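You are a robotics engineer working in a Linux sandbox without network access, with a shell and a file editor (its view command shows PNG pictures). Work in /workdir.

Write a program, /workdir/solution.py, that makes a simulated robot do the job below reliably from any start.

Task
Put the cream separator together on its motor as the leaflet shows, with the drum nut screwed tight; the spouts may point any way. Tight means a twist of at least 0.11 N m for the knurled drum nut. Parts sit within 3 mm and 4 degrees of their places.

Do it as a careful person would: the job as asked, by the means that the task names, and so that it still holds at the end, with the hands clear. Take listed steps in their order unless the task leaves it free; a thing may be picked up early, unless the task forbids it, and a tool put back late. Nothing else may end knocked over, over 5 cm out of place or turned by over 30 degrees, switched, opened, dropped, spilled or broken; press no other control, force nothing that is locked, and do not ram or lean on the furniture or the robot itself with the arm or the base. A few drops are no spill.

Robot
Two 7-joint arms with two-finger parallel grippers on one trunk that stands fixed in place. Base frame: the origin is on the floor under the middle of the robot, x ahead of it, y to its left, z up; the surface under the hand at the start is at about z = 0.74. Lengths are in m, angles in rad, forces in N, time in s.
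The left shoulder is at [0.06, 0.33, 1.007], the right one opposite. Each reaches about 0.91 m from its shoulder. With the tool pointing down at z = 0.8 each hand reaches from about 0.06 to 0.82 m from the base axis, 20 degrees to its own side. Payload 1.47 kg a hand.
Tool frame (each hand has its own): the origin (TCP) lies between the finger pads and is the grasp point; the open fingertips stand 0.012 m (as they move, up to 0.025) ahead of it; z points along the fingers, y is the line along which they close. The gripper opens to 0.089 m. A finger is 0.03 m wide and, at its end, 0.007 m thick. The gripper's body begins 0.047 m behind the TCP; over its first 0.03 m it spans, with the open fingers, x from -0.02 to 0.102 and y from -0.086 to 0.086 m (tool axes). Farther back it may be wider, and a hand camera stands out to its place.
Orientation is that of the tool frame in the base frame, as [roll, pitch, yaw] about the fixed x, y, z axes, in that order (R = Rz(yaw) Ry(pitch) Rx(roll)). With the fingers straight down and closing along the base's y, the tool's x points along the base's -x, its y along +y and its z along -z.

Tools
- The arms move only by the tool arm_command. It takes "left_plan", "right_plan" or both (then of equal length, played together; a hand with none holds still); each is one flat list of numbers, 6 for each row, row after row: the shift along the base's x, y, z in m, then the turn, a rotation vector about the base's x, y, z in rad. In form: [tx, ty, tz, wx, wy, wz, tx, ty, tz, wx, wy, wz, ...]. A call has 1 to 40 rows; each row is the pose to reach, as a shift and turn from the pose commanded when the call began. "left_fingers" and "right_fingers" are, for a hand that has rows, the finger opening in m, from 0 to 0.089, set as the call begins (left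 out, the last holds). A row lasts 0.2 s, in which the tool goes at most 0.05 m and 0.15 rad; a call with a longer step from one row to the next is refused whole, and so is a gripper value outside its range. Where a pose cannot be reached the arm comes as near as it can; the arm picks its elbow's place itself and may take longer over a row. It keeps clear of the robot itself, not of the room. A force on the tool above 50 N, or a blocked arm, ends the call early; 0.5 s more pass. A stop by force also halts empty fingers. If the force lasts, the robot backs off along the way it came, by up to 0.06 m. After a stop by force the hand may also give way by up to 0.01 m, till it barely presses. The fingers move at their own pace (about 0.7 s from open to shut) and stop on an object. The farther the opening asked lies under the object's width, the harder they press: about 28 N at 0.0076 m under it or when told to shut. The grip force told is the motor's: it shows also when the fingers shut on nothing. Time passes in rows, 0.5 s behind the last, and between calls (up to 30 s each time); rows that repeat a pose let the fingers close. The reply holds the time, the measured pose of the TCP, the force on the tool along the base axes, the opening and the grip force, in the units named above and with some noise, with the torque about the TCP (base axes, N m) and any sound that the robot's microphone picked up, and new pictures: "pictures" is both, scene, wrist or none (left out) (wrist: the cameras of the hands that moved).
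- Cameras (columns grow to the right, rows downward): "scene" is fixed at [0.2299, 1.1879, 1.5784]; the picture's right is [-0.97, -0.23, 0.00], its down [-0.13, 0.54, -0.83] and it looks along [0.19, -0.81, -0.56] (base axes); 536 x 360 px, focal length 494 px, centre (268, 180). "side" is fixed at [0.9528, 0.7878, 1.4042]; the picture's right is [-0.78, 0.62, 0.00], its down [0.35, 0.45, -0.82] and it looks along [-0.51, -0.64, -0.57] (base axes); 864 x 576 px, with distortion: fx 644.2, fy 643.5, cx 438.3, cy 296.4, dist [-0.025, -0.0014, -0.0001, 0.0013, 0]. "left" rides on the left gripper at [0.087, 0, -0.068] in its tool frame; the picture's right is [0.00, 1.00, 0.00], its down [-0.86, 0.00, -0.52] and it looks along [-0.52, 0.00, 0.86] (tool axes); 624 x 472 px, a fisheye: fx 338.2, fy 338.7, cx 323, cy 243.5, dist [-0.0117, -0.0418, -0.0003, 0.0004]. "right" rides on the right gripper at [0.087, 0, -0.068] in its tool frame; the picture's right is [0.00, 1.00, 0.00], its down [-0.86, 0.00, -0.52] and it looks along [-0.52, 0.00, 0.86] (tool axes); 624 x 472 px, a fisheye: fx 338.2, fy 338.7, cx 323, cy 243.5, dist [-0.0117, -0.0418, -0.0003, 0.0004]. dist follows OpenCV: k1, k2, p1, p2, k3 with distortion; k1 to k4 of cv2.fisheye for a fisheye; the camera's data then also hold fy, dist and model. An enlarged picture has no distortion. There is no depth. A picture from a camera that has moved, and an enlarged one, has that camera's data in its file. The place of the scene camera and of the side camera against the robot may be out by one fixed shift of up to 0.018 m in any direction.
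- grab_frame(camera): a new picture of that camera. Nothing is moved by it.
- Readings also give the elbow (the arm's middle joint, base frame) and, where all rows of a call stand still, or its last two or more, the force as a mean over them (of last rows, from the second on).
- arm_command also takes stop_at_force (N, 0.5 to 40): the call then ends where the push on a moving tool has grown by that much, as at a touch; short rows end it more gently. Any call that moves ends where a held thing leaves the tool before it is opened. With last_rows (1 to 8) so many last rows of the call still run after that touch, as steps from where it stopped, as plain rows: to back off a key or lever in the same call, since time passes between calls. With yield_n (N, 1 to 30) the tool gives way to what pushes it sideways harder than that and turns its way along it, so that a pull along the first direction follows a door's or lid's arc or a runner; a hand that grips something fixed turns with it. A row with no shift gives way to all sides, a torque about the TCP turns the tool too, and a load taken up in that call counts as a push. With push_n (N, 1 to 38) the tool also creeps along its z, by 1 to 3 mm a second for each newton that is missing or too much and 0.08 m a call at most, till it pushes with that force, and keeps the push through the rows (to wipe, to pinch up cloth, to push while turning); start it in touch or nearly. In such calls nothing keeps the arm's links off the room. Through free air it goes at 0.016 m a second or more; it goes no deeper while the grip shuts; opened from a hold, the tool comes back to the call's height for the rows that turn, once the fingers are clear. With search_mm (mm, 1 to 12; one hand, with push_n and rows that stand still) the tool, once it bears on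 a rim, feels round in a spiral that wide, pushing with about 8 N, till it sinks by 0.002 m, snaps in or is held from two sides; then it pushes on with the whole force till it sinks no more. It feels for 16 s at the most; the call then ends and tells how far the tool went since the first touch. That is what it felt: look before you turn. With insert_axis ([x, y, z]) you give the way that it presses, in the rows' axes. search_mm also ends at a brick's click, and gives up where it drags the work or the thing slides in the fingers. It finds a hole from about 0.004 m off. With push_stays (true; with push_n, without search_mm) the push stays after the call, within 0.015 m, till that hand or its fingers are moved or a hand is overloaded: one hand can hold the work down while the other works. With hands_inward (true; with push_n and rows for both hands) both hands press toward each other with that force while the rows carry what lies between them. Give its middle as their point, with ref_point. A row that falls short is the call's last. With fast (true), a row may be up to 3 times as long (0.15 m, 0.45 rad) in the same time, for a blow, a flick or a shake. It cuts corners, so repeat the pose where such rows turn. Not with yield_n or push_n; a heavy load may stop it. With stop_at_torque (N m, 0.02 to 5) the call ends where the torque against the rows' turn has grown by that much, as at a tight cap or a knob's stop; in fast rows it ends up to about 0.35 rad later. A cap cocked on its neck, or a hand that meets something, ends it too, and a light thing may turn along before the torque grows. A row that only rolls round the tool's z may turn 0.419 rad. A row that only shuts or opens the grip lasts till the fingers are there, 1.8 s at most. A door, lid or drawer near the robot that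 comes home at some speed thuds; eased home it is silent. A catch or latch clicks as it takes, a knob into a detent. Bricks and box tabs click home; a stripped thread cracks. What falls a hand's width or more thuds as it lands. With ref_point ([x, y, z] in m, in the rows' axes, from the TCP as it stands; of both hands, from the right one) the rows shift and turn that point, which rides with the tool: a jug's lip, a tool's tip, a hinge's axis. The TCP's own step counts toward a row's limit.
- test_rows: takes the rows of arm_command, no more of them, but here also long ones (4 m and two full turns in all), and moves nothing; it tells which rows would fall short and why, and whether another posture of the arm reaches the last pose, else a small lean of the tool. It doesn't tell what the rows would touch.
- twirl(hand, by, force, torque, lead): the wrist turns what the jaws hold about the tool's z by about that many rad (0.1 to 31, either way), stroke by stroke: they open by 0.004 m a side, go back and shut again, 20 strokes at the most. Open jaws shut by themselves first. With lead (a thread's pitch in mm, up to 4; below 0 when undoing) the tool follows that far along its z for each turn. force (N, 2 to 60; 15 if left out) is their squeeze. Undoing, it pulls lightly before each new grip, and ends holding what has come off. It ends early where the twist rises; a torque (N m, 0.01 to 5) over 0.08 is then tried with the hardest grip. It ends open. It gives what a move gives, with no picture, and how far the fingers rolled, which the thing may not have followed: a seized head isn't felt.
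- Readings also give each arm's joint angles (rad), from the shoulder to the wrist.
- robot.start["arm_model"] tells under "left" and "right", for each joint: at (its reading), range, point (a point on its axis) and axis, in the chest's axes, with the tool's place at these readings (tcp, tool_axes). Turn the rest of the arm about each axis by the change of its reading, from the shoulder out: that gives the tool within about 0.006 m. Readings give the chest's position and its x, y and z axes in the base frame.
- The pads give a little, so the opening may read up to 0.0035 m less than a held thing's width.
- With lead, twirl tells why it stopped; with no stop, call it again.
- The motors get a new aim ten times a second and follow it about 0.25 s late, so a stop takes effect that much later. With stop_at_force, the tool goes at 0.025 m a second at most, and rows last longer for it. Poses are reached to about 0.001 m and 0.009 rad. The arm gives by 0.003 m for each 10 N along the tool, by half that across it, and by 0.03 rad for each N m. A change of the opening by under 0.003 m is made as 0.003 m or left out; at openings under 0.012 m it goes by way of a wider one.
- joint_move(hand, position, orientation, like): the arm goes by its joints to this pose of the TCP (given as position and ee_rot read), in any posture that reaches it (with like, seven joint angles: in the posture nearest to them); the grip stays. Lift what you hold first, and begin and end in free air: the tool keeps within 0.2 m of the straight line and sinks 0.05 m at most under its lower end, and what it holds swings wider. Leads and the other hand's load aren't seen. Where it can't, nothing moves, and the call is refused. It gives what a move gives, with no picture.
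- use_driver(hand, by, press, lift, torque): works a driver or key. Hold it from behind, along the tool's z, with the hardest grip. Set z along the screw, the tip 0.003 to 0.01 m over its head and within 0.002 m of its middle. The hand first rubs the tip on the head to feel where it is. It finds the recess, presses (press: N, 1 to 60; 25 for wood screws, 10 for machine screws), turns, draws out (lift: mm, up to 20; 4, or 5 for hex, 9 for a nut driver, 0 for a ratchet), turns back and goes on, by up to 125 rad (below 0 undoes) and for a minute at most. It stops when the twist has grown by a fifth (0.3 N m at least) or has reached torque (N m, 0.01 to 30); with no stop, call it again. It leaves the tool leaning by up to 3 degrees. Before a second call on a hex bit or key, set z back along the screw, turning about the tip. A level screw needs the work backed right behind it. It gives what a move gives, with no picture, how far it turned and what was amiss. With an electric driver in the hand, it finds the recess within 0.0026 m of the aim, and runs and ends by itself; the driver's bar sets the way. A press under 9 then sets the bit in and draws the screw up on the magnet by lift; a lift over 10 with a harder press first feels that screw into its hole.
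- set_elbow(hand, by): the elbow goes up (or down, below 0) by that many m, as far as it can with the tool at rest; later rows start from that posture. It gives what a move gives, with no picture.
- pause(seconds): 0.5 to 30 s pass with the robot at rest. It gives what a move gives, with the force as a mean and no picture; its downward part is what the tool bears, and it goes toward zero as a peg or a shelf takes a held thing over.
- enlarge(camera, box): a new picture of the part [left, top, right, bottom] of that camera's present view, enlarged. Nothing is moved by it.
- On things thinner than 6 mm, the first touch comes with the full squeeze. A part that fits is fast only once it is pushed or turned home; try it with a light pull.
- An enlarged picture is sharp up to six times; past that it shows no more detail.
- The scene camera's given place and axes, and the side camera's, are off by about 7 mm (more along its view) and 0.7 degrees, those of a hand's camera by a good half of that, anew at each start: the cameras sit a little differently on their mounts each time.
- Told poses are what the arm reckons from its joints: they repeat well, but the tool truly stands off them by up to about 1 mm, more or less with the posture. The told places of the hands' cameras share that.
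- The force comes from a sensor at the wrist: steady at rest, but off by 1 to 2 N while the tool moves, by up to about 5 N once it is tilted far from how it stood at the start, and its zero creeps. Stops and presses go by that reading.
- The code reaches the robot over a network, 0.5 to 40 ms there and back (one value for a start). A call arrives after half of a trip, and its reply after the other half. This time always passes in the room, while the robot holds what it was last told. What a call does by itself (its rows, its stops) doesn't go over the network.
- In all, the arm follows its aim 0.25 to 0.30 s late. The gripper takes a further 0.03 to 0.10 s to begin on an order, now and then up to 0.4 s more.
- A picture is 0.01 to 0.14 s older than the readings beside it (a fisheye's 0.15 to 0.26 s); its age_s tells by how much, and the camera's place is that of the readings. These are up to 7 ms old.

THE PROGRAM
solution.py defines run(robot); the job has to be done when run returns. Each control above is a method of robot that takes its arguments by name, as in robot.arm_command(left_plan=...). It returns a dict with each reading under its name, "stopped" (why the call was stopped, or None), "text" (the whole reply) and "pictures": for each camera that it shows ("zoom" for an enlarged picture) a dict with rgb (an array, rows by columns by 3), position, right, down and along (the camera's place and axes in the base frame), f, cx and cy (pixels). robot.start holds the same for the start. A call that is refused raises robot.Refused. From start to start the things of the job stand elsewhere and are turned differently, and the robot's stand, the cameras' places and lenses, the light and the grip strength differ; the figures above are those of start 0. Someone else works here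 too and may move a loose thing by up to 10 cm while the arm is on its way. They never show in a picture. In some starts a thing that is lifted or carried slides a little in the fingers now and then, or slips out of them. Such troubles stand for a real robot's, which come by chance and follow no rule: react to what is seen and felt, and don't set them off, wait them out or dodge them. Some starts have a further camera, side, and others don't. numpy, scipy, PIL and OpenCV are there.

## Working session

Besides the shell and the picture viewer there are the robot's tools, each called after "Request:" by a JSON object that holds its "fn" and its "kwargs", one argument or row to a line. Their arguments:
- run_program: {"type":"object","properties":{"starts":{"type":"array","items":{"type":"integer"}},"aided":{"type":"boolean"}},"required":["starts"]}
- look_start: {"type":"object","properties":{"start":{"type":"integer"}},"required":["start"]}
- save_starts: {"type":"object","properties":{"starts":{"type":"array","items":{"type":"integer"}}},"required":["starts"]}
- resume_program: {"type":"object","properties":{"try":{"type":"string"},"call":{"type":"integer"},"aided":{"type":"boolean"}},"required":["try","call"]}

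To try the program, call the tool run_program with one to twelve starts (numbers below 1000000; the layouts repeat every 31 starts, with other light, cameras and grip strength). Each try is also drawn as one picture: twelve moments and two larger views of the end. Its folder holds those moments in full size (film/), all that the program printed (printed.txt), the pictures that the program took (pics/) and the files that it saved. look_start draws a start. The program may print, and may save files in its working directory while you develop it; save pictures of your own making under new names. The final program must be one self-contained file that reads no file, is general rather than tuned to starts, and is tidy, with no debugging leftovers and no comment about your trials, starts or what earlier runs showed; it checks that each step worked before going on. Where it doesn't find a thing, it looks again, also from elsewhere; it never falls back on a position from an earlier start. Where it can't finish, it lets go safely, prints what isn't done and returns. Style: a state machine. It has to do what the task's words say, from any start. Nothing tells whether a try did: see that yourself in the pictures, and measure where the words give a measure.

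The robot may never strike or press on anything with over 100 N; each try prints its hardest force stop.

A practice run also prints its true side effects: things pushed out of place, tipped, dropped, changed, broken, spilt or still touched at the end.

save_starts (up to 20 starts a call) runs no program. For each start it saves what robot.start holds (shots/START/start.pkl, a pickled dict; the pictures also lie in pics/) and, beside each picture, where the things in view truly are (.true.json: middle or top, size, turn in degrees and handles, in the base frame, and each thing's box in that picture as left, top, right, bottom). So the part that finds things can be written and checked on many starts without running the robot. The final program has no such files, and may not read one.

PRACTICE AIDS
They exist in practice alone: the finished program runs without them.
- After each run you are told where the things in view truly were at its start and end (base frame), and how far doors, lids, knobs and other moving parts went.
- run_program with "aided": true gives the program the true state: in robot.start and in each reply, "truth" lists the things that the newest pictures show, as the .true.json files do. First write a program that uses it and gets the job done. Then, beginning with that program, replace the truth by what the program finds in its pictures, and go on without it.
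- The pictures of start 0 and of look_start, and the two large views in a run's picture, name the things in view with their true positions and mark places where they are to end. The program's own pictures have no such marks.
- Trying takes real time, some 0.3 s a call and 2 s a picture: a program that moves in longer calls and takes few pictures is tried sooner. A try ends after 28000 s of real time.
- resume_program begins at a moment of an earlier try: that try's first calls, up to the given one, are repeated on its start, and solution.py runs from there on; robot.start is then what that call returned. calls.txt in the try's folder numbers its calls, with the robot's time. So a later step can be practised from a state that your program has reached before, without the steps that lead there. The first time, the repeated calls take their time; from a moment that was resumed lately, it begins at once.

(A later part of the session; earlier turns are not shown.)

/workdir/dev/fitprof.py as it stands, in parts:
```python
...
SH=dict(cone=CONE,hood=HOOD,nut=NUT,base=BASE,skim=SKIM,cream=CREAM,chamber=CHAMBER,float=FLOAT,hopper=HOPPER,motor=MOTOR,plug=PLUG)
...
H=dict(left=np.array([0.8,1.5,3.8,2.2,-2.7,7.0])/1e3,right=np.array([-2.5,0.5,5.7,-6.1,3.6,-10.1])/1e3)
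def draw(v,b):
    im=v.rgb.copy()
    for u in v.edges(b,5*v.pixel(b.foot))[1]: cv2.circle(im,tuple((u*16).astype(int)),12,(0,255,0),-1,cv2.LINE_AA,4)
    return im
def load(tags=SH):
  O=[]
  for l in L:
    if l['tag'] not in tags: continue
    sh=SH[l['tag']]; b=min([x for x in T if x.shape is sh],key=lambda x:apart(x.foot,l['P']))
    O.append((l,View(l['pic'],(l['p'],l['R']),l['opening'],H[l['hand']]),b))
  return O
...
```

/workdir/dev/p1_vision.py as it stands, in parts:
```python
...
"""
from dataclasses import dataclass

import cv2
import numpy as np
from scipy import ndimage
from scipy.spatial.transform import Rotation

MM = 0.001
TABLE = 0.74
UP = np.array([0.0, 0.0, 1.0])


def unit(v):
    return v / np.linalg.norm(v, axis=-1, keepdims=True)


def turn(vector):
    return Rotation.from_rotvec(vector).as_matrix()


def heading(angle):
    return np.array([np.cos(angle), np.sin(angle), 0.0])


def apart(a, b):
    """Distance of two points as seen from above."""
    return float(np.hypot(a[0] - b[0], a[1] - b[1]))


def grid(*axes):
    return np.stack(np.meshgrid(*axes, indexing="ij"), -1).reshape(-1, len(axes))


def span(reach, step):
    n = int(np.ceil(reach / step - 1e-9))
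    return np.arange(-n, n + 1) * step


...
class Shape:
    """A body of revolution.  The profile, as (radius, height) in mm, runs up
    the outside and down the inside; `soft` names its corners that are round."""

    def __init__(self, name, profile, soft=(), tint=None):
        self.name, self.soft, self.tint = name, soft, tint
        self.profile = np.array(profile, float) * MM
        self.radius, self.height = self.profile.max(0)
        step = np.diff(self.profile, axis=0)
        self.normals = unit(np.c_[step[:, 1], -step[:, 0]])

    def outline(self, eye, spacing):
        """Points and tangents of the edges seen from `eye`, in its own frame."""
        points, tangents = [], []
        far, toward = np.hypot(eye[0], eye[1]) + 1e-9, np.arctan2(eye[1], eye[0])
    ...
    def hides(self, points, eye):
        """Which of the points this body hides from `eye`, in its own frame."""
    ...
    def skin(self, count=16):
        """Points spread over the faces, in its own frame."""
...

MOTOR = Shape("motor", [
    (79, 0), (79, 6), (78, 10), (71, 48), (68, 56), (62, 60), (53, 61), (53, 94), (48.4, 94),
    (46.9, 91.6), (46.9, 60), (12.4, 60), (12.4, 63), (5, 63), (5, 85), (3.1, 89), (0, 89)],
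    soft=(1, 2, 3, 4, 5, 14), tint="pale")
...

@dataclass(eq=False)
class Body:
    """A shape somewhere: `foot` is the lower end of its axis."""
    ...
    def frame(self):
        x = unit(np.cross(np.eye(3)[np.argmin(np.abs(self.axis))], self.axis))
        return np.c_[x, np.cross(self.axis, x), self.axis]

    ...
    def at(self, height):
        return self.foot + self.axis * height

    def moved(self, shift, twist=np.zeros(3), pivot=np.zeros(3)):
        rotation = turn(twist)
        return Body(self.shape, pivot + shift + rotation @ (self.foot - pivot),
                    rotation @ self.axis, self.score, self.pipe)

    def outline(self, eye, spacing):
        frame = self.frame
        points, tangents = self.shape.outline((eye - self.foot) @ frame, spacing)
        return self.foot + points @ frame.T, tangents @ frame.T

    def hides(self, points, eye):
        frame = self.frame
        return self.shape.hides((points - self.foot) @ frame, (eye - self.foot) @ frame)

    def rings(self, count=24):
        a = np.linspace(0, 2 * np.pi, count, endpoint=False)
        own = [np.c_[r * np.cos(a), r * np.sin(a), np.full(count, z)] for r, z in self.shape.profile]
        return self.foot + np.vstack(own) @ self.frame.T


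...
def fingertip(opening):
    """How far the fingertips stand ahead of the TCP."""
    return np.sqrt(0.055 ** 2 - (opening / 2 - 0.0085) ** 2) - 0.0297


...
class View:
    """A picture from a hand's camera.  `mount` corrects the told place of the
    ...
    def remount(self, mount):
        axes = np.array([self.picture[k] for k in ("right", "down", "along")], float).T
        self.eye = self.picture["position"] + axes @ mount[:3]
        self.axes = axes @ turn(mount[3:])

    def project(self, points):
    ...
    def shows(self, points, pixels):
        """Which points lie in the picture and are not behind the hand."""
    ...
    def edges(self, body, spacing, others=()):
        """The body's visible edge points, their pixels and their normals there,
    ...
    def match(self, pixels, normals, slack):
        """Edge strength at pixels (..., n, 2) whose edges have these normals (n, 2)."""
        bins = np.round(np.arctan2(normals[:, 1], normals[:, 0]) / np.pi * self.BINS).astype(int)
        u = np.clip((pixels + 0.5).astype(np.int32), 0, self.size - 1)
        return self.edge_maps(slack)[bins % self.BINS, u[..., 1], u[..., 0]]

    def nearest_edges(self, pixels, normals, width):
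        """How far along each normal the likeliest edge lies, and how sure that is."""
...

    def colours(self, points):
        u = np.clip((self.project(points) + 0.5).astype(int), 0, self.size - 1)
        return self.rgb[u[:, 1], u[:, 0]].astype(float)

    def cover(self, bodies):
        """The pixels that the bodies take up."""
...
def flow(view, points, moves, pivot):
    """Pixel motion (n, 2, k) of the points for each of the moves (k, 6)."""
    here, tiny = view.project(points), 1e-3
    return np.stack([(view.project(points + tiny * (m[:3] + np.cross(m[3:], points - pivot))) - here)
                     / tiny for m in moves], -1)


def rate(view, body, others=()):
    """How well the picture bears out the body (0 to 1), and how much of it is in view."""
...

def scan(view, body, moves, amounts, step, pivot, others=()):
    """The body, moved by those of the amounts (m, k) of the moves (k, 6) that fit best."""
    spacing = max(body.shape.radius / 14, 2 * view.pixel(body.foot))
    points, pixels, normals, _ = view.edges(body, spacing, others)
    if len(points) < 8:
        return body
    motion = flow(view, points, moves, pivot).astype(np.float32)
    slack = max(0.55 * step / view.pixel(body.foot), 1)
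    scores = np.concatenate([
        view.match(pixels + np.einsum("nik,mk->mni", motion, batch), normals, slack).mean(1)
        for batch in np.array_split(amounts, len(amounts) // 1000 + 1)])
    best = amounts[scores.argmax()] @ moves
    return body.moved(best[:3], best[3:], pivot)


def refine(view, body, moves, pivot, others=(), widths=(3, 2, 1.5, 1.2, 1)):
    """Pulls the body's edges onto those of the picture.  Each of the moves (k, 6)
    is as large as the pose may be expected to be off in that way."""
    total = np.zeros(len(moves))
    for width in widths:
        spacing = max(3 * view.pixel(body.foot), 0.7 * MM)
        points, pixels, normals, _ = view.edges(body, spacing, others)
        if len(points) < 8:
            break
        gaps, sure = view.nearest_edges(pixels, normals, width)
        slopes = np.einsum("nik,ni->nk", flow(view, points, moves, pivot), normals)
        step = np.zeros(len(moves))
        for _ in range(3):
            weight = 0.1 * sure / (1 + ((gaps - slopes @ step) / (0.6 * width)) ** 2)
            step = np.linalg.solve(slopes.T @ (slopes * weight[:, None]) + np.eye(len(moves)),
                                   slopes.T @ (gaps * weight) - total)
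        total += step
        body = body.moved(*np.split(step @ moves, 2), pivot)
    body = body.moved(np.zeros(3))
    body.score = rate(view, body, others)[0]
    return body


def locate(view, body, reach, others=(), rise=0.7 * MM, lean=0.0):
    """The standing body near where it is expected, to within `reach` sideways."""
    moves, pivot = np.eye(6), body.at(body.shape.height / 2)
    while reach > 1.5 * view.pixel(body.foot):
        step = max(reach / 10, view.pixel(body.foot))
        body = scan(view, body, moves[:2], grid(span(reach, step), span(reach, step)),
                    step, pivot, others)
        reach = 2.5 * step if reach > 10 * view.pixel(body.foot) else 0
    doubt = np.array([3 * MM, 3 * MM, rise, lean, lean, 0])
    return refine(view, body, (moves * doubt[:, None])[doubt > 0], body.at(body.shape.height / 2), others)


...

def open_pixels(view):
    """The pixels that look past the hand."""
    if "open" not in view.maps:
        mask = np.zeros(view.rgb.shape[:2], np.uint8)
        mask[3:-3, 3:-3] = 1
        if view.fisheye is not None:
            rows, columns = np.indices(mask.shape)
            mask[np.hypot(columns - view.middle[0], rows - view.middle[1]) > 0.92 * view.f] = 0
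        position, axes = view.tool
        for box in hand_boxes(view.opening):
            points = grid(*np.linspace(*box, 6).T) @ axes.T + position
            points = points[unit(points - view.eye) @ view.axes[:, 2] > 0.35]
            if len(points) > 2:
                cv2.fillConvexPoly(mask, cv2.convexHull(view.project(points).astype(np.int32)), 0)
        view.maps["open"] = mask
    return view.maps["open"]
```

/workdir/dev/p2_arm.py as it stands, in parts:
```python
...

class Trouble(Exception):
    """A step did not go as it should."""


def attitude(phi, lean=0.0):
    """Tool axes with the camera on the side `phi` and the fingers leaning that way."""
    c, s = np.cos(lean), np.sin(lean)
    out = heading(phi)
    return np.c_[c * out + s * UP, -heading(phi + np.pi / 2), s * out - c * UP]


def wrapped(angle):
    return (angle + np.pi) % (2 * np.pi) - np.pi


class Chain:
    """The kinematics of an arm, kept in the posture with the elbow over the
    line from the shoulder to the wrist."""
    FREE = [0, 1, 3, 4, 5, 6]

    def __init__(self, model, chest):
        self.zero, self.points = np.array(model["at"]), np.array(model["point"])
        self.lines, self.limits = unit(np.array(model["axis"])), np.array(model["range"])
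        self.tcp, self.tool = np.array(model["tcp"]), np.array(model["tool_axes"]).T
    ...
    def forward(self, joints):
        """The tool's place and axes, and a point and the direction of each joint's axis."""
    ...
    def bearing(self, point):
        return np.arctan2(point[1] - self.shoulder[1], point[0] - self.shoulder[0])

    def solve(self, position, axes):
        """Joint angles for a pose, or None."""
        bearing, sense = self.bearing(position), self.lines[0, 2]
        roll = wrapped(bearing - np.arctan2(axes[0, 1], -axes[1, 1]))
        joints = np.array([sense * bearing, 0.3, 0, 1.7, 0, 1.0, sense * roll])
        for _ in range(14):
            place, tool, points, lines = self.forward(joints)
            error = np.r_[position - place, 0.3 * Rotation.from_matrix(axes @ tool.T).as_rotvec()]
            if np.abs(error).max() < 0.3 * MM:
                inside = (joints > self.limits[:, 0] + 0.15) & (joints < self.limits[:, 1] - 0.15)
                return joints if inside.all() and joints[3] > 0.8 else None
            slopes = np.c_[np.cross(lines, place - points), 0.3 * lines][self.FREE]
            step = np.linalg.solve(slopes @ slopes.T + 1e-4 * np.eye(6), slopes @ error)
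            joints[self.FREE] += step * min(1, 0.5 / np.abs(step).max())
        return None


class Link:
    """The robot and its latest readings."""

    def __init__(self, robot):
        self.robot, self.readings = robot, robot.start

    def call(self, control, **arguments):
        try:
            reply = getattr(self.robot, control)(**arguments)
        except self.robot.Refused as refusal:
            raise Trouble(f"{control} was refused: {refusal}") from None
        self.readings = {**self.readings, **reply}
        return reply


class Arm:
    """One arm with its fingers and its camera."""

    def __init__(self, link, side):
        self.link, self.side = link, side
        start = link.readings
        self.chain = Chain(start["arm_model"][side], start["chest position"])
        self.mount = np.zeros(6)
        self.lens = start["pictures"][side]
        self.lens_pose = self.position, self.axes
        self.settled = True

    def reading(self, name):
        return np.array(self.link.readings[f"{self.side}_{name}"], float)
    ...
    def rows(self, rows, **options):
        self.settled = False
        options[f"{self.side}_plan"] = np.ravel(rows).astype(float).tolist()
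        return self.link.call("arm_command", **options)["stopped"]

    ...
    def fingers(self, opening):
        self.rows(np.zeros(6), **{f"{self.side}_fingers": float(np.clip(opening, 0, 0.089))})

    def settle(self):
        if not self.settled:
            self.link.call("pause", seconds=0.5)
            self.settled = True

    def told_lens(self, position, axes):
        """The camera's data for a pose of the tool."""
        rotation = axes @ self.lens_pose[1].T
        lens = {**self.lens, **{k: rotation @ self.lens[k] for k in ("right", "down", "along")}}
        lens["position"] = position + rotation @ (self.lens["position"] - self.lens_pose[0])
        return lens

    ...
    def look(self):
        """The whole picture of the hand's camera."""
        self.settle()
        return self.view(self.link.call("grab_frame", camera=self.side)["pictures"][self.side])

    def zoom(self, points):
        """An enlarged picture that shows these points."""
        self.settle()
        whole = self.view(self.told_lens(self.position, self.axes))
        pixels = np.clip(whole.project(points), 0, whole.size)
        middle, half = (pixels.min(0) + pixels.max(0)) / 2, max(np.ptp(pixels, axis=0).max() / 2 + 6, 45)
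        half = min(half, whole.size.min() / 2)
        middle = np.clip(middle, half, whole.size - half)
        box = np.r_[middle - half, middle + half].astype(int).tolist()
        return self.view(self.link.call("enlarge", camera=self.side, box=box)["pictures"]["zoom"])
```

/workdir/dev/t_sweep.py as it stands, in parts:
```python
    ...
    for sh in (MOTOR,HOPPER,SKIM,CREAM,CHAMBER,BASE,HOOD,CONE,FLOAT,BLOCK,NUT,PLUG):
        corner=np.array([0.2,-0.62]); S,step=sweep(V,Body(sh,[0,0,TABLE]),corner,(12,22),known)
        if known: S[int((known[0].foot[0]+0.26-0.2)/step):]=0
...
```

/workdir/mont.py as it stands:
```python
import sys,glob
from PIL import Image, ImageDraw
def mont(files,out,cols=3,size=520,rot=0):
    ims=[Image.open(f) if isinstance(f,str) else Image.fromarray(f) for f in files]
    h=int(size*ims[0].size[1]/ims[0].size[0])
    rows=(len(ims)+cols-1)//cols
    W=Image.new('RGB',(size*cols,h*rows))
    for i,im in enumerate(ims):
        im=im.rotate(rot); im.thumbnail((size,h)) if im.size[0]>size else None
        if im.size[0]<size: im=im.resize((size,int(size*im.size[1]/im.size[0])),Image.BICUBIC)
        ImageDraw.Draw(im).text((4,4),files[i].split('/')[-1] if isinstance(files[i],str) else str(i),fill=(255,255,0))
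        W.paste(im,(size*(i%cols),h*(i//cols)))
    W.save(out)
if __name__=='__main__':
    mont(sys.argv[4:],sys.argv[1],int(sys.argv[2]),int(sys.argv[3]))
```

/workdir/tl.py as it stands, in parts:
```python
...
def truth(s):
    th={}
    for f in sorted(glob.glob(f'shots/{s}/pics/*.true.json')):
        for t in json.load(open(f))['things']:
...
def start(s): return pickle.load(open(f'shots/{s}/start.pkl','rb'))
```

```bash
cd /workdir; export OMP_NUM_THREADS=1; python3 - <<'EOF'
s=open('dev/p1_vision.py').read()
a=s.index('MOTOR = Shape('); b=s.index('@dataclass(eq=False)')
s=s[:a]+'''MOTOR = Shape("motor", "pale", [
    (77, 0), (77, 6), (77.5, 12), (69.2, 48), (67, 55.4), (61, 60), (53, 60.3), (53, 92),
    (48.5, 92), (47, 90.4), (47, 60), (12, 60), (12, 64), (5, 64), (5, 84), (3.2, 88), (0, 88)],
    soft=(1, 2, 3, 4, 5, 14))
BASE = Shape("drum base", "pale", [
    (0, 0), (36, 0), (36, 7.4), (32.2, 8.2), (12.5, 8.6), (12.5, 23.8), (11.7, 24.7), (9, 24.7),
    (9.1, 73.8), (7.5, 75.7), (0, 75.7)], soft=(7,))
CONE = Shape("drum cone", "pale", [
    (12, 15.5), (30.7, 0), (13, 17.4), (13, 23), (12.2, 24.2), (10.6, 24.2), (9.5, 23.2),
    (9.5, 15.2)])
HOOD = Shape("drum hood", "pale", [
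    (35.6, 0), (35.6, 29), (15.5, 49.1), (15.5, 56), (14.7, 57.1), (10.6, 57.1), (9.5, 56.1),
    (9.5, 48.3)])
NUT = Shape("drum nut", "yellow", [
    (15.7, 0), (15.7, 12), (15, 13), (10.5, 13), (9.5, 12), (9.5, 1)])
SKIM = Shape("skim milk spout", "blue", [
    (58, 6.5), (58, 32), (56, 32), (55, 30.7), (55, 9), (41.5, 9), (41.3, 19), (39, 18.8),
    (39, 6)], pipe=125)
CREAM = Shape("cream spout", "yellow", [
    (58, 6.5), (58, 32), (56, 32), (55, 30.7), (55, 9), (31.5, 9), (31.3, 19), (29, 18.8),
    (29, 6)], pipe=107)
CHAMBER = Shape("float chamber", "pale", [
    (58, 6), (58, 10), (36.3, 10), (36.1, 34), (33.8, 34), (33, 32.6), (33, 10), (2.8, 10)])
FLOAT = Shape("float", "red", [(0, 0), (28.3, 0), (28.5, 11.6), (27, 13.1), (0, 13.1)])
HOPPER = Shape("milk hopper", "pale", [
    (41, 7), (75.1, 35.4), (75.1, 58), (73.8, 58), (73.8, 36.6), (40, 9.6), (10.8, 9.6),
    (10.2, 25.6), (7, 25.6), (5.8, 23.7), (5.8, 10)])
PLUG = Shape("hopper plug", "black", [
    (0, 0), (3.2, 0), (4.9, 2.3), (4.9, 14.5), (8, 14.5), (8, 18), (4.4, 18), (4.4, 45.5),
    (9, 45.5), (11, 47.7), (11, 61), (10.3, 62.5), (8.2, 64), (0, 64)],
    soft=(1, 2, 3, 6, 7, 8, 9, 10, 11, 12))
BLOCK = Shape("round block", "wood", [(24, 0), (24, 19), (23.2, 20), (6.7, 20), (5.7, 19), (5.7, 5)])

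# Bounds on redness, blueness and brightness, each as a logarithm against the table's.
TINTS = {"pale": ((-0.7, -0.25, -0.7), (0.0, 0.35, 1.5)),
         "yellow": ((-0.5, -1.8, -0.9), (0.25, -0.25, 1.5)),
         "blue": ((-1.3, 0.2, -0.9), (-0.3, 0.9, 1.0)),
         "red": ((0.05, -0.3, -0.2), (1.2, 0.35, 1.5)),
         "black": ((-0.6, -0.3, -2.0), (0.3, 0.35, -0.25)),
         "wood": ((-0.4, -0.35, -0.2), (-0.05, 0.05, 0.8))}


'''+s[b:]
s=s.replace('''    the outside and down the inside; `soft` names its corners that are round."""

    def __init__(self, name, profile, soft=(), tint=None):
        self.name, self.soft, self.tint = name, soft, tint
''','''    the outside and down the inside; `soft` names its corners that are round,
    and `pipe` is how far a pipe reaches out from its axis."""

    def __init__(self, name, tint, profile, soft=(), pipe=0):
        self.name, self.tint, self.soft, self.pipe = name, tint, soft, pipe * MM
''')
s=s.replace('''    def colours(self, points):
        u = np.clip((self.project(points) + 0.5).astype(int), 0, self.size - 1)
        return self.rgb[u[:, 1], u[:, 0]].astype(float)
''','''    def sample(self, image, points):
        u = np.clip((self.project(points) + 0.5).astype(int), 0, self.size - 1)
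        return image[u[:, 1], u[:, 0]]

    def tints(self, points):
        """Redness, blueness and brightness at the points, as logarithms."""
        r, g, b = 2 * np.log(self.sample(self.tone, points)).T
        return np.c_[r - g, b - g, np.maximum(np.maximum(r, g), b)]

    def sees(self, points, others=()):
        good = self.shows(points, self.project(points))
        for other in others:
            good &= ~other.hides(points, self.eye)
        return good
''')
a=s.index('def scan('); b=s.index('def refine(')
s=s[:a]+'''def scan(view, body, moves, pivot, others=()):
    """Tries poses on ever finer grids.  Each of the moves (k, 6), a shift and a
    turn about the pivot, is as large as the pose may be off in that way."""
    spacing = max(body.shape.radius / 14, 2 * view.pixel(body.foot))
    for _ in range(6):
        points, pixels, normals, _ = view.edges(body, spacing, others)
        if len(points) < 8:
            break
        motion = flow(view, points, moves, pivot)
        slopes = np.einsum("nik,ni->nk", motion, normals)
        squares, mix = np.linalg.eigh(slopes.T @ slopes / len(slopes))
        moves, motion, reach = mix.T @ moves, motion @ mix, np.sqrt(2 * np.abs(squares)) + 1e-6
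        step = 1.0
        while np.prod(2 * np.round(reach / step) + 1) > 5000:
            step *= 1.2
        amounts = grid(*[span(step * np.round(r / step), step) / r for r in reach])
        spots = pixels + (amounts @ motion.reshape(-1, len(moves)).T).reshape(len(amounts), -1, 2)
        scores = view.match(spots, normals, max(0.6 * step, 1)).mean(1) - 0.005 * (amounts ** 2).sum(1)
        body = body.moved(*np.split(amounts[scores.argmax()] @ moves, 2), pivot)
        if step == 1:
            break
        moves = moves * np.minimum(1, 2 * step / reach)[:, None]
    return body


'''+s[b:]
a=s.index('def locate('); b=s.index('def open_pixels(')
s=s[:a]+'''def fit(view, body, moves, pivot, others=()):
    return refine(view, scan(view, body, moves, pivot, others), moves, pivot, others)


def locate(view, body, reach, others=(), rise=0.7 * MM, lean=0.0):
    """The body near where it is expected: within `reach` sideways, `rise` up or
    down, and `lean` of its bearing."""
    doubt = np.array([reach, reach, rise, lean, lean, 0])
    return fit(view, body, np.diag(doubt)[doubt > 0], body.at(body.shape.height / 2), others)


def sweep(views, body, corner, count, known):
    """Scores of the body when set down at each point of a grid on the table."""
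    offsets = (grid(np.arange(TILE), np.arange(TILE)) - (TILE - 1) / 2) * CELL
    sums, weights = np.zeros((2, count[0] * TILE, count[1] * TILE))
    for view in views:
        free = (1 - view.cover(known)) * open_pixels(view)
        score, weight = np.zeros((2,) + sums.shape)
        for i, j in np.ndindex(*count):
            middle = corner + (np.array([i, j]) * TILE + (TILE - 1) / 2) * CELL
            there = body.moved(np.r_[middle - body.foot[:2], 0])
            pixel = view.pixel(there.foot)
            around = view.project(there.foot)[0]
            if pixel > 2 * MM or (around < -40).any() or (around > view.size + 40).any():
                continue
            points, tangents = there.outline(view.eye, max(body.shape.radius / 5, 3 * MM))
            pixels = view.project(points)
            along = unit(view.project(points + 0.1 * MM * tangents) - pixels + 1e-12)
            motion = flow(view, points, np.eye(6)[:2], there.foot)
            spots = pixels + (offsets @ motion.reshape(-1, 2).T).reshape(len(offsets), -1, 2)
            u = np.clip((spots + 0.5).astype(np.int32), 0, view.size - 1)
            good = free[u[..., 1], u[..., 0]]
            strength = view.match(spots, np.c_[-along[:, 1], along[:, 0]], max(1.3 * MM / pixel, 1))
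            cell = np.s_[i * TILE:(i + 1) * TILE, j * TILE:(j + 1) * TILE]
            share = good.mean(1)
            score[cell] = ((strength * good).mean(1) / np.maximum(share, 0.7)).reshape(TILE, TILE)
            weight[cell] = (share ** 3 * (MM / pixel) ** 3).reshape(TILE, TILE)
        sums += ndimage.maximum_filter(score, 3) * weight
        weights += weight
    return sums / np.maximum(weights, 0.1)


def table_tint(view, around, radii):
    points = np.array([[*around[:2], TABLE]]) + np.vstack(
        [r * heading(a) for r in radii for a in np.arange(40) * np.pi / 20])
    good = view.sees(points)
    return np.median(view.tints(points[good] if good.any() else points), 0)


def own_tint(view, body, others=()):
    points = body.foot + body.shape.skin() @ body.frame.T
    good = view.sees(points, [body, *others])
    return np.median(view.tints(points[good] if good.any() else points), 0)


def has_tint(view, body, others=()):
    """Whether a whole picture shows the body's colour there."""
    table = table_tint(view, body.foot, body.shape.radius + np.array([0.015, 0.03, 0.045]))
    low, high = TINTS[body.shape.tint]
    tint = own_tint(view, body, others) - table
    return bool(((tint > low) & (tint < high)).all())


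def pipe_bearing(view, body, others=()):
    """Which way a spout's pipe points, from where its colour goes on outside the ring."""
    own = own_tint(view, body, others)[:2]
    angles, radii = np.arange(120) * np.pi / 60, np.linspace(0.075, body.shape.pipe - 0.005, 8)
    points = body.at(PIPE_HEIGHT) + np.vstack([np.outer(radii, heading(a)) for a in angles])
    alike = np.exp(-((view.tints(points)[:, :2] - own) ** 2).sum(1) / 0.35 ** 2)
    alike = (alike * view.sees(points, [body, *others])).reshape(len(angles), -1).mean(1)
    alike = ndimage.gaussian_filter1d(alike, 1.5, mode="wrap")
    return float(angles[alike.argmax()]), float(alike.max())


def calibrate(views, motor):
    """The camera's mount, and the motor's place as this arm reckons it, from
    enlarged pictures of the motor taken from several sides and heights."""
    seen = [locate(view, motor, 16 * MM, rise=7 * MM, lean=0.01) for view in views]
    good = [(view, body) for view, body in zip(views, seen) if body.score > SURE]
    if len(good) < 4:
        return None
    views, seen = zip(*good)
    doubt = np.array([4, 4, 4, 7, 7, 7, 15, 15]) * MM
    guess = np.zeros(8)
    for width in (2, 2, 1.5):
        marks = []
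        for view, body in zip(views, seen):
            points, pixels, normals, _ = view.edges(body, 5 * view.pixel(body.foot))
            gaps, sure = view.nearest_edges(pixels, normals, width)
            marks.append((points - body.foot, pixels + gaps[:, None] * normals, normals * sure[:, None]))

        def misses(guess):
            out = [3 * guess / doubt]
            for view, (points, pixels, normals) in zip(views, marks):
                view.remount(guess[:6])
                there = view.project(motor.foot + [*guess[6:], 0] + points)
                out.append(((there - pixels) * normals).sum(1))
            return np.concatenate(out)

        guess = optimize.least_squares(misses, guess, x_scale=doubt, loss="soft_l1", f_scale=2).x
        misses(guess)
        found = motor.moved(np.r_[guess[6:], 0])
        seen = [refine(view, found, np.eye(6)[:3] * MM, found.foot, widths=(5, 3, 2)) for view in views]
    return guess[:6], found.foot


'''+s[b:]
s=s.replace("from scipy import ndimage\n","from scipy import ndimage, optimize\n")
s=s.replace('''UP = np.array([0.0, 0.0, 1.0])
''','''UP = np.array([0.0, 0.0, 1.0])
CELL, TILE = 2.5 * MM, 24       # the search grid on the table, and the cells to a tile's side
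SURE = 0.5                      # share of its edges that a picture shows of a body that is there
PIPE_HEIGHT = 17 * MM
''')
open('dev/p1_vision.py','w').write(s)
s=open('dev/t_sweep.py').read().replace("S,step=sweep(V,Body(sh,[0,0,TABLE]),corner,(12,22),known)","S=sweep(V,Body(sh,[0,0,TABLE]),corner,(12,22),known); step=CELL"); open('dev/t_sweep.py','w').write(s)
EOF
cat > dev/t_cal.py <<'EOF'
from fitprof import *
H.update(left=np.array([0.33,1.61,4.55,3.3,1.11,-0.07])/1e3,right=np.array([-1.88,0.1,6.19,-5.58,0.02,-5.26])/1e3)
for h in ('left','right'):
    O=[o for o in load(['motor']) if o[0]['hand']==h]
    for sel in (range(9),(0,3,4,5,8),(0,2,5,6,8)):
        V=[O[i][1] for i in sel]
        for v in V: v.remount(np.zeros(6))
        t=time.time(); r=calibrate(V,Body(MOTOR,[0.579,0.03,TABLE])); print(h,r[0]*1e3,r[1]*1e3,'%.1fs'%(time.time()-t))
# in-hand
rng=np.random.default_rng(0); ims=[]
for l in pickle.load(open('runs/008_start0/log.pkl','rb')):
    if l['tag']!='carried': continue
    sh=[s for s in SH.values() if s.name==l['name']][0]; v=View(l['pic'],(l['p'],l['R']),l['opening'],H[l['hand']]); b=Body(sh,l['foot']); x,y,z=l['R'].T; piv=l['p']+z*0.018; o=[]
    for k in range(4):
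        g=1 if k else 0.25; mv=np.array([np.r_[x*0.008*g,0,0,0],np.r_[z*0.008*g,0,0,0],np.r_[0,0,0,y*0.2*g],np.r_[y*0.001,0,0,0],np.r_[0,0,0,x*0.03]])
        b0=b.moved(*np.split((rng.uniform(-0.8,0.8,5)*(k>0))@mv,2),piv); t=time.time(); f=fit(v,b0,mv,piv); o.append('%s %.1f %.2f'%((f.foot-b.foot)*1e3,np.degrees(f.tilt),f.score))
        if k==0: ims.append(draw(v,f))
    print(sh.name[-6:],' | '.join(o),'%.1fs'%(time.time()-t))
mont(ims,'pics/o.png',4,400)
EOF
python3 dev/t_cal.py
```

```text
left [-0.01  1.39  4.66  2.28  3.17 -2.69] [583.09  24.72 740.  ] 4.3s
left [-0.16  1.35  4.76  2.    4.22 -2.85] [583.05  24.64 740.  ] 1.8s
left [ 0.11  1.25  4.75  1.76  2.44 -4.  ] [583.18  24.72 740.  ] 1.8s
right [-1.81  0.21  6.45 -4.78  0.24 -7.38] [585.84  25.5  740.  ] 4.1s
right [-1.58  0.12  6.47 -5.64 -1.52 -1.81] [585.72  25.47 740.  ] 1.7s
right [-1.52  0.15  6.43 -4.8  -0.94 -5.23] [585.93  25.49 740.  ] 1.7s
m base [ 1.67 -0.49  0.16] 0.2 0.76 | [ 1.67 -0.49  0.17] 0.2 0.76 | [ 1.67 -0.49  0.17] 0.2 0.76 | [ 1.67 -0.49  0.17] 0.2 0.76 0.1s
m cone [-1.11  0.24  0.19] 0.6 0.82 | [-1.11  0.24  0.19] 0.6 0.82 | [-1.12  0.24  0.19] 0.6 0.82 | [-1.13  0.23  0.18] 0.5 0.82 0.1s
m cone [-0.47 -0.81  0.7 ] 0.1 0.81 | [-0.46 -0.81  0.7 ] 0.1 0.81 | [-0.48 -0.82  0.69] 0.1 0.82 | [-0.48 -0.82  0.69] 0.1 0.82 0.1s
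m cone [-0.97 -0.58  0.36] 0.3 0.82 | [-0.96 -0.58  0.37] 0.3 0.82 | [-0.98 -0.58  0.36] 0.3 0.82 | [-1.   -0.58  0.35] 0.2 0.82 0.1s
m hood [-0.6   0.41  0.23] 0.0 0.80 | [-0.6   0.41  0.23] 0.0 0.80 | [-0.6   0.41  0.23] 0.0 0.80 | [-0.6   0.41  0.23] 0.0 0.80 0.2s
um nut [-1.08  0.83 -0.51] 0.3 0.71 | [-1.11  0.85 -0.54] 0.3 0.71 | [-1.    0.8  -0.44] 0.5 0.71 | [-1.07  0.82 -0.5 ] 0.4 0.71 0.2s
 spout [0.67 0.78 0.25] 0.2 0.70 | [0.63 0.75 0.21] 0.2 0.70 | [0.64 0.76 0.22] 0.2 0.70 | [0.63 0.75 0.21] 0.2 0.70 0.1s
 spout [ 0.71 -1.17 -0.23] 0.1 0.74 | [ 0.7  -1.16 -0.24] 0.1 0.74 | [ 0.69 -1.16 -0.25] 0.1 0.74 | [ 0.69 -1.16 -0.25] 0.1 0.74 0.2s
hamber [1.03 0.19 0.82] 0.1 0.68 | [1.01 0.18 0.79] 0.2 0.68 | [0.97 0.2  0.76] 0.5 0.67 | [0.96 0.2  0.76] 0.5 0.66 0.1s
float [ 1.01 -1.15  0.29] 0.2 0.75 | [ 1.01 -1.15  0.29] 0.2 0.75 | [ 1.02 -1.15  0.3 ] 0.2 0.75 | [ 1.01 -1.15  0.3 ] 0.2 0.75 0.1s
hopper [ 0.82 -1.76  0.17] 0.3 0.80 | [ 0.81 -1.76  0.17] 0.3 0.80 | [ 0.82 -1.76  0.17] 0.3 0.80 | [ 0.81 -1.76  0.17] 0.3 0.80 0.1s
r plug [-0.89 -0.48 -0.12] 2.4 0.78 | [-0.91 -0.44 -0.07] 2.6 0.77 | [-0.9  -0.45 -0.1 ] 2.5 0.76 | [-0.9  -0.46 -0.13] 2.5 0.77 0.1s
```

```bash
cd /workdir; export OMP_NUM_THREADS=1; python3 - <<'EOF'
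s=open('dev/p2_arm.py').read()
a=s.index('    def solve('); b=s.index('class Link:')
s=s[:a]+'''    def solve(self, position, axes):
        """Joint angles for a pose, or None."""
        bearing, sense = self.bearing(position), self.lines[0, 2]
        roll = wrapped(bearing - np.arctan2(axes[0, 1], -axes[1, 1]))
        seeds = [(0.3, 1.7, 0, 1.0, sense * roll)]
        if axes[2, 2] > -0.6:
            seeds = [(0.3, 2.3, forearm, wrist, roll) for forearm, wrist in
                     ((0, -0.8), (1.3, 1.0), (-1.3, 1.0)) for roll in (0, 1.6, -1.6)]
        for shoulder, *rest in seeds:
            joints = self.descend(np.array([sense * bearing, shoulder, 0, *rest]), position, axes)
            if joints is not None and 0.8 < joints[3] < 2.8 \\
                    and ((joints > self.limits[:, 0] + 0.15) & (joints < self.limits[:, 1] - 0.15)).all():
                return joints
        return None

    def descend(self, joints, position, axes):
        for _ in range(14):
            place, tool, points, lines = self.forward(joints)
            error = np.r_[position - place, 0.3 * Rotation.from_matrix(axes @ tool.T).as_rotvec()]
            if np.abs(error).max() < 0.3 * MM:
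                return joints
            slopes = np.c_[np.cross(lines, place - points), 0.3 * lines][self.FREE]
            step = np.linalg.solve(slopes @ slopes.T + 1e-4 * np.eye(6), slopes @ error)
            joints[self.FREE] += step * min(1, 0.5 / np.abs(step).max())
        return None

    def balls(self, joints, opening, load=None):
        """Hand and arm as rows of x, y, z, radius and the radius of a flat disc
        about that ball.  `load` holds more such rows, in the tool frame."""
        position, axes, points, lines = self.forward(joints)
        balls = hand_balls(opening) if load is None else np.vstack([hand_balls(opening), load])
        balls[:, :3] = position + balls[:, :3] @ axes.T
        elbow, wrist = points[3], points[4]
        back = lines[4] * np.sign(lines[4] @ (elbow - wrist))
        return np.vstack([balls, [*elbow, 0.07, 0], [*(elbow + self.shoulder) / 2, 0.07, 0],
                          *([*wrist + t * back, 0.055, 0] for t in np.arange(6) * 0.065)])


'''+s[b:]
s=s.replace('''class Chain:''','''def righting(axis, onto=UP):
    """The least turn that takes `axis` onto another direction."""
    cross = np.cross(axis, onto)
    size = np.linalg.norm(cross) + 1e-12
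    return turn(cross / size * np.arctan2(size, axis @ onto))


def hand_balls(opening):
    """The hand as balls in the tool frame; the first PADS of them are the pads."""
    w, tip = opening / 2, fingertip(opening)
    finger = [(x, w + 0.0035, tip - 0.005, 0.006) for x in (-0.011, 0, 0.011)] \\
        + [(x, w + 0.006, tip - back, 0.010) for x in (-0.007, 0.007) for back in (0.018, 0.033)] \\
        + [(0, w + 0.012, tip - 0.05, 0.017), (0, w + 0.024, -0.055, 0.018), (0, 0.04, -0.078, 0.022)]
    balls = [(x, side * y, z, r) for x, y, z, r in finger for side in (1, -1)]
    balls += [(0, y, -0.075, 0.032) for y in (-0.022, 0.022)]
    balls += [(0, y, z, 0.044) for y in (-0.01, 0.01) for z in (-0.11, -0.145)]
    balls += [(0, 0, z, 0.048) for z in (-0.185, -0.225, -0.26)]
    balls += [(-0.042, 0, -0.102, 0.024), (0.056, 0, -0.105, 0.018), (0.093, 0, -0.085, 0.025)]
    return np.c_[balls, np.zeros(len(balls))]


class Chain:''')
s=s.replace('''class Trouble(Exception):''','''PADS = 14


class Trouble(Exception):''')
s=s.replace('''        self.settled = True

    def reading''','''        self.motor = None
        self.settled = True

    def reading''')
s=s.replace('''    """One arm with its fingers and its camera."""''','''    """One arm with its fingers and its camera.  The two arms reckon places a
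    little differently, so each keeps its own place of the motor."""''')
open('dev/p2_arm.py','w').write(s)
EOF
cat > dev/p3_bench.py <<'EOF'


# ------------------------------------------------------------------ the table

def posts(body):
    """Upright cylinders (x, y, radius, top) that enclose a body and all under it."""
    profile = body.shape.profile
    marks = np.vstack([np.linspace(a, b, int(np.linalg.norm(b - a) / 0.006) + 2)
                       for a, b in zip(profile, profile[1:])])
    if body.shape is MOTOR:
        marks = np.vstack([marks, BRACKETS])
    r, z = marks.T
    if body.tilt < 0.1:
        marks = marks[~((r[:, None] <= r) & (z[:, None] <= z) & ((r + z)[:, None] < r + z)).any(1)]
    middles = body.foot + np.outer(marks[:, 1], body.axis)
    out = np.c_[middles[:, :2], marks[:, 0] + MM, middles[:, 2] + marks[:, 0] * np.sin(body.tilt)]
    return np.vstack([out, *([x, y, 0.011, z + 0.011] for x, y, z in pipe_points(body))])


def pipe_points(body):
    if body.pipe is None:
        return np.zeros((0, 3))
    return body.at(PIPE_HEIGHT) + np.outer(np.linspace(0.065, body.shape.pipe - 0.005, 5), heading(body.pipe))


class Bench:
    """What stands on the table, and how far a hand stays clear of it."""
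    AREA, TILES = np.array([0.30, 0.69]), (12, 23)
    SLOPE = np.radians(60)

    def __init__(self, motor):
        self.motor, self.stack, self.loose, self.mistakes = motor, [motor], [], []
        self.corner = motor.foot[:2] - self.AREA
        self.xs, self.ys = (c + CELL * np.arange(n * TILE) for c, n in zip(self.corner, self.TILES))
        self.table = np.ones((len(self.xs), len(self.ys)), bool)
        self.back, self.sides = np.full(len(self.ys), np.inf), (-np.inf, np.inf)
        self.enclosures = {}

    @property
    def bodies(self):
        return self.stack + self.loose

    @property
    def top(self):
        return max(body.at(body.shape.height)[2] for body in self.stack)

    def others(self, body):
        """The bodies that may hide some of this one."""
        return [other for other in self.bodies
                if other is not body and apart(other.foot, body.foot) < 0.25]

    def map_table(self, views):
        """Finds the bare table, its two ends, and what rises behind it."""
        cells = np.c_[grid(self.xs, self.ys), np.full(self.table.size, TABLE)]
        table, other, covered = np.zeros((3, self.table.size), bool)
        for view in views:
            shown = view.sample(open_pixels(view), cells) > 0
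            hidden = shown & (view.sample(view.cover(self.bodies), cells) > 0)
            colour = table_tint(view, self.motor.foot, (0.12, 0.15, 0.18, 0.21))
            alike = np.linalg.norm((view.tints(cells) - colour)[:, :2], axis=1) < 0.2
            table |= shown & ~hidden & alike
            other |= shown & ~hidden & ~alike
            covered |= hidden
        self.table = table.reshape(self.table.shape)
        blocked = ndimage.minimum_filter((~table & (other | ~covered)).reshape(self.table.shape), 19)
        blocked = ndimage.maximum_filter(blocked, 19)
        x, y = self.xs - self.motor.foot[0], self.ys - self.motor.foot[1]
        shut = blocked[np.abs(x) < 0.15].mean(0) > 0.8
        self.sides = (self.ys[shut & (y < 0)].max(initial=self.ys[0]),
                      self.ys[shut & (y > 0)].min(initial=self.ys[-1]))
        behind = np.logical_and.accumulate(blocked[::-1], 0)[::-1] & (x > 0.15)[:, None]
        self.back = ndimage.minimum_filter1d(np.where(behind, self.xs[:, None], self.xs[-1]).min(0), 31)

    def survey(self, views, shapes):
        """Finds the loose things of these shapes, the large ones first."""
        self.loose = []
        self.map_table(views)
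        for shape in sorted(set(shapes), key=lambda s: (s is BLOCK, -s.radius, s.name)):
            amid = ndimage.uniform_filter(self.table * 1.0, int((2 * shape.radius + 0.04) / CELL)) > 0.2
            scores = sweep(views, Body(shape, TABLE * UP), self.corner, amid, self.bodies)
            missing = shapes.count(shape)
            for _ in range(missing + 5):
                i, j = np.unravel_index(scores.argmax(), scores.shape)
                body = self.confirm(views, Body(shape, [self.xs[i], self.ys[j], TABLE]))
                near = shape.radius if body else shape.radius / 2
                scores[np.hypot(*np.ix_(self.xs - self.xs[i], self.ys - self.ys[j])) < near] = 0
                if body:
                    self.loose.append(body)
                    missing -= 1
                if not missing:
                    break
        self.map_table(views)

    def confirm(self, views, body):
        """The body as the picture that shows it best places it, or None."""
        others = self.others(body)
        if any(apart(body.foot, other.foot) < 0.8 * (body.shape.radius + other.shape.radius) for other in others) \
                or any(m.shape is body.shape and apart(body.foot, m.foot) < 0.012 for m in self.mistakes):
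            return None
        view = max(views, key=lambda v: rate(v, body, others)[1] ** 2 / v.pixel(body.foot))
        body = locate(view, body, 6 * MM, others)
        if body.score < SURE or not has_tint(view, body, others):
            return None
        if body.shape.pipe:
            body.pipe = max((pipe_bearing(v, body, others) for v in views), key=lambda p: p[1])[0]
        return body

    def as_known(self, view, around):
        """Whether the loose things near a point still stand where they were seen."""
        for body in self.loose:
            others = self.others(body)
            if apart(body.foot, around) < 0.25 and rate(view, body, others)[1] > 0.8 \
                    and locate(view, body, 6 * MM, others).score < 0.6 * body.score:
                return False
        return True

    def clearance(self, balls, without=()):
        """The least gap between the balls and the things, the table's ends and what is behind it."""
        for body in self.bodies:
            if body not in self.enclosures:
                self.enclosures[body] = posts(body)
        cylinders = np.vstack([[0, 0, 0, -np.inf]] + [self.enclosures[b] for b in self.bodies if b not in without])
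        x, y, z, radius, disc = balls.T[:, :, None]
        aside = np.hypot(x - cylinders[:, 0], y - cylinders[:, 1]) - cylinders[:, 2] - disc
        things = np.hypot(np.maximum(aside, 0), np.maximum(z - cylinders[:, 3], 0)) - radius
        ends = np.minimum(y - self.sides[0], self.sides[1] - y) - radius - disc
        behind = (np.interp(y, self.ys, self.back) - x - disc) * np.sin(self.SLOPE) \
            + (z - TABLE) * np.cos(self.SLOPE) - radius
        return min(things.min(), ends.min(), behind.min(), (z - TABLE - radius)[PADS:].min())


# ------------------------------------------------------------------ the leaflet's steps

@dataclass
class Step:
    """How a part is held and where it goes.  Given in mm; heights are those of
    its foot over the table."""
    shape: Shape
    seat: float         # its height when it is home
    meets: float        # its height where it first comes to a close fit
    guided: float       # its height under which it may be let go
    width: float        # its width between the pads
    gap: float          # the fingers' opening on the way down to it
    tips: float         # height of the fingertips over its foot
    rise: float         # how much higher they stay for each unit of the hand's slant
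    aside: float = 0    # how far off its axis it is held

    def __post_init__(self):
        for name in ("seat", "meets", "guided", "width", "gap", "tips", "rise", "aside"):
            setattr(self, name, getattr(self, name) * MM)

    def grip(self, body, phi, lean, side=0):
        """The tool's place and axes for holding the body."""
        axes = righting(UP, body.axis) @ attitude(phi, lean)
        along = 0 if self.aside else 8 * MM * np.clip(lean / 0.15, -1, 1)
        tips = body.at(self.tips + self.rise * abs(np.tan(lean)))
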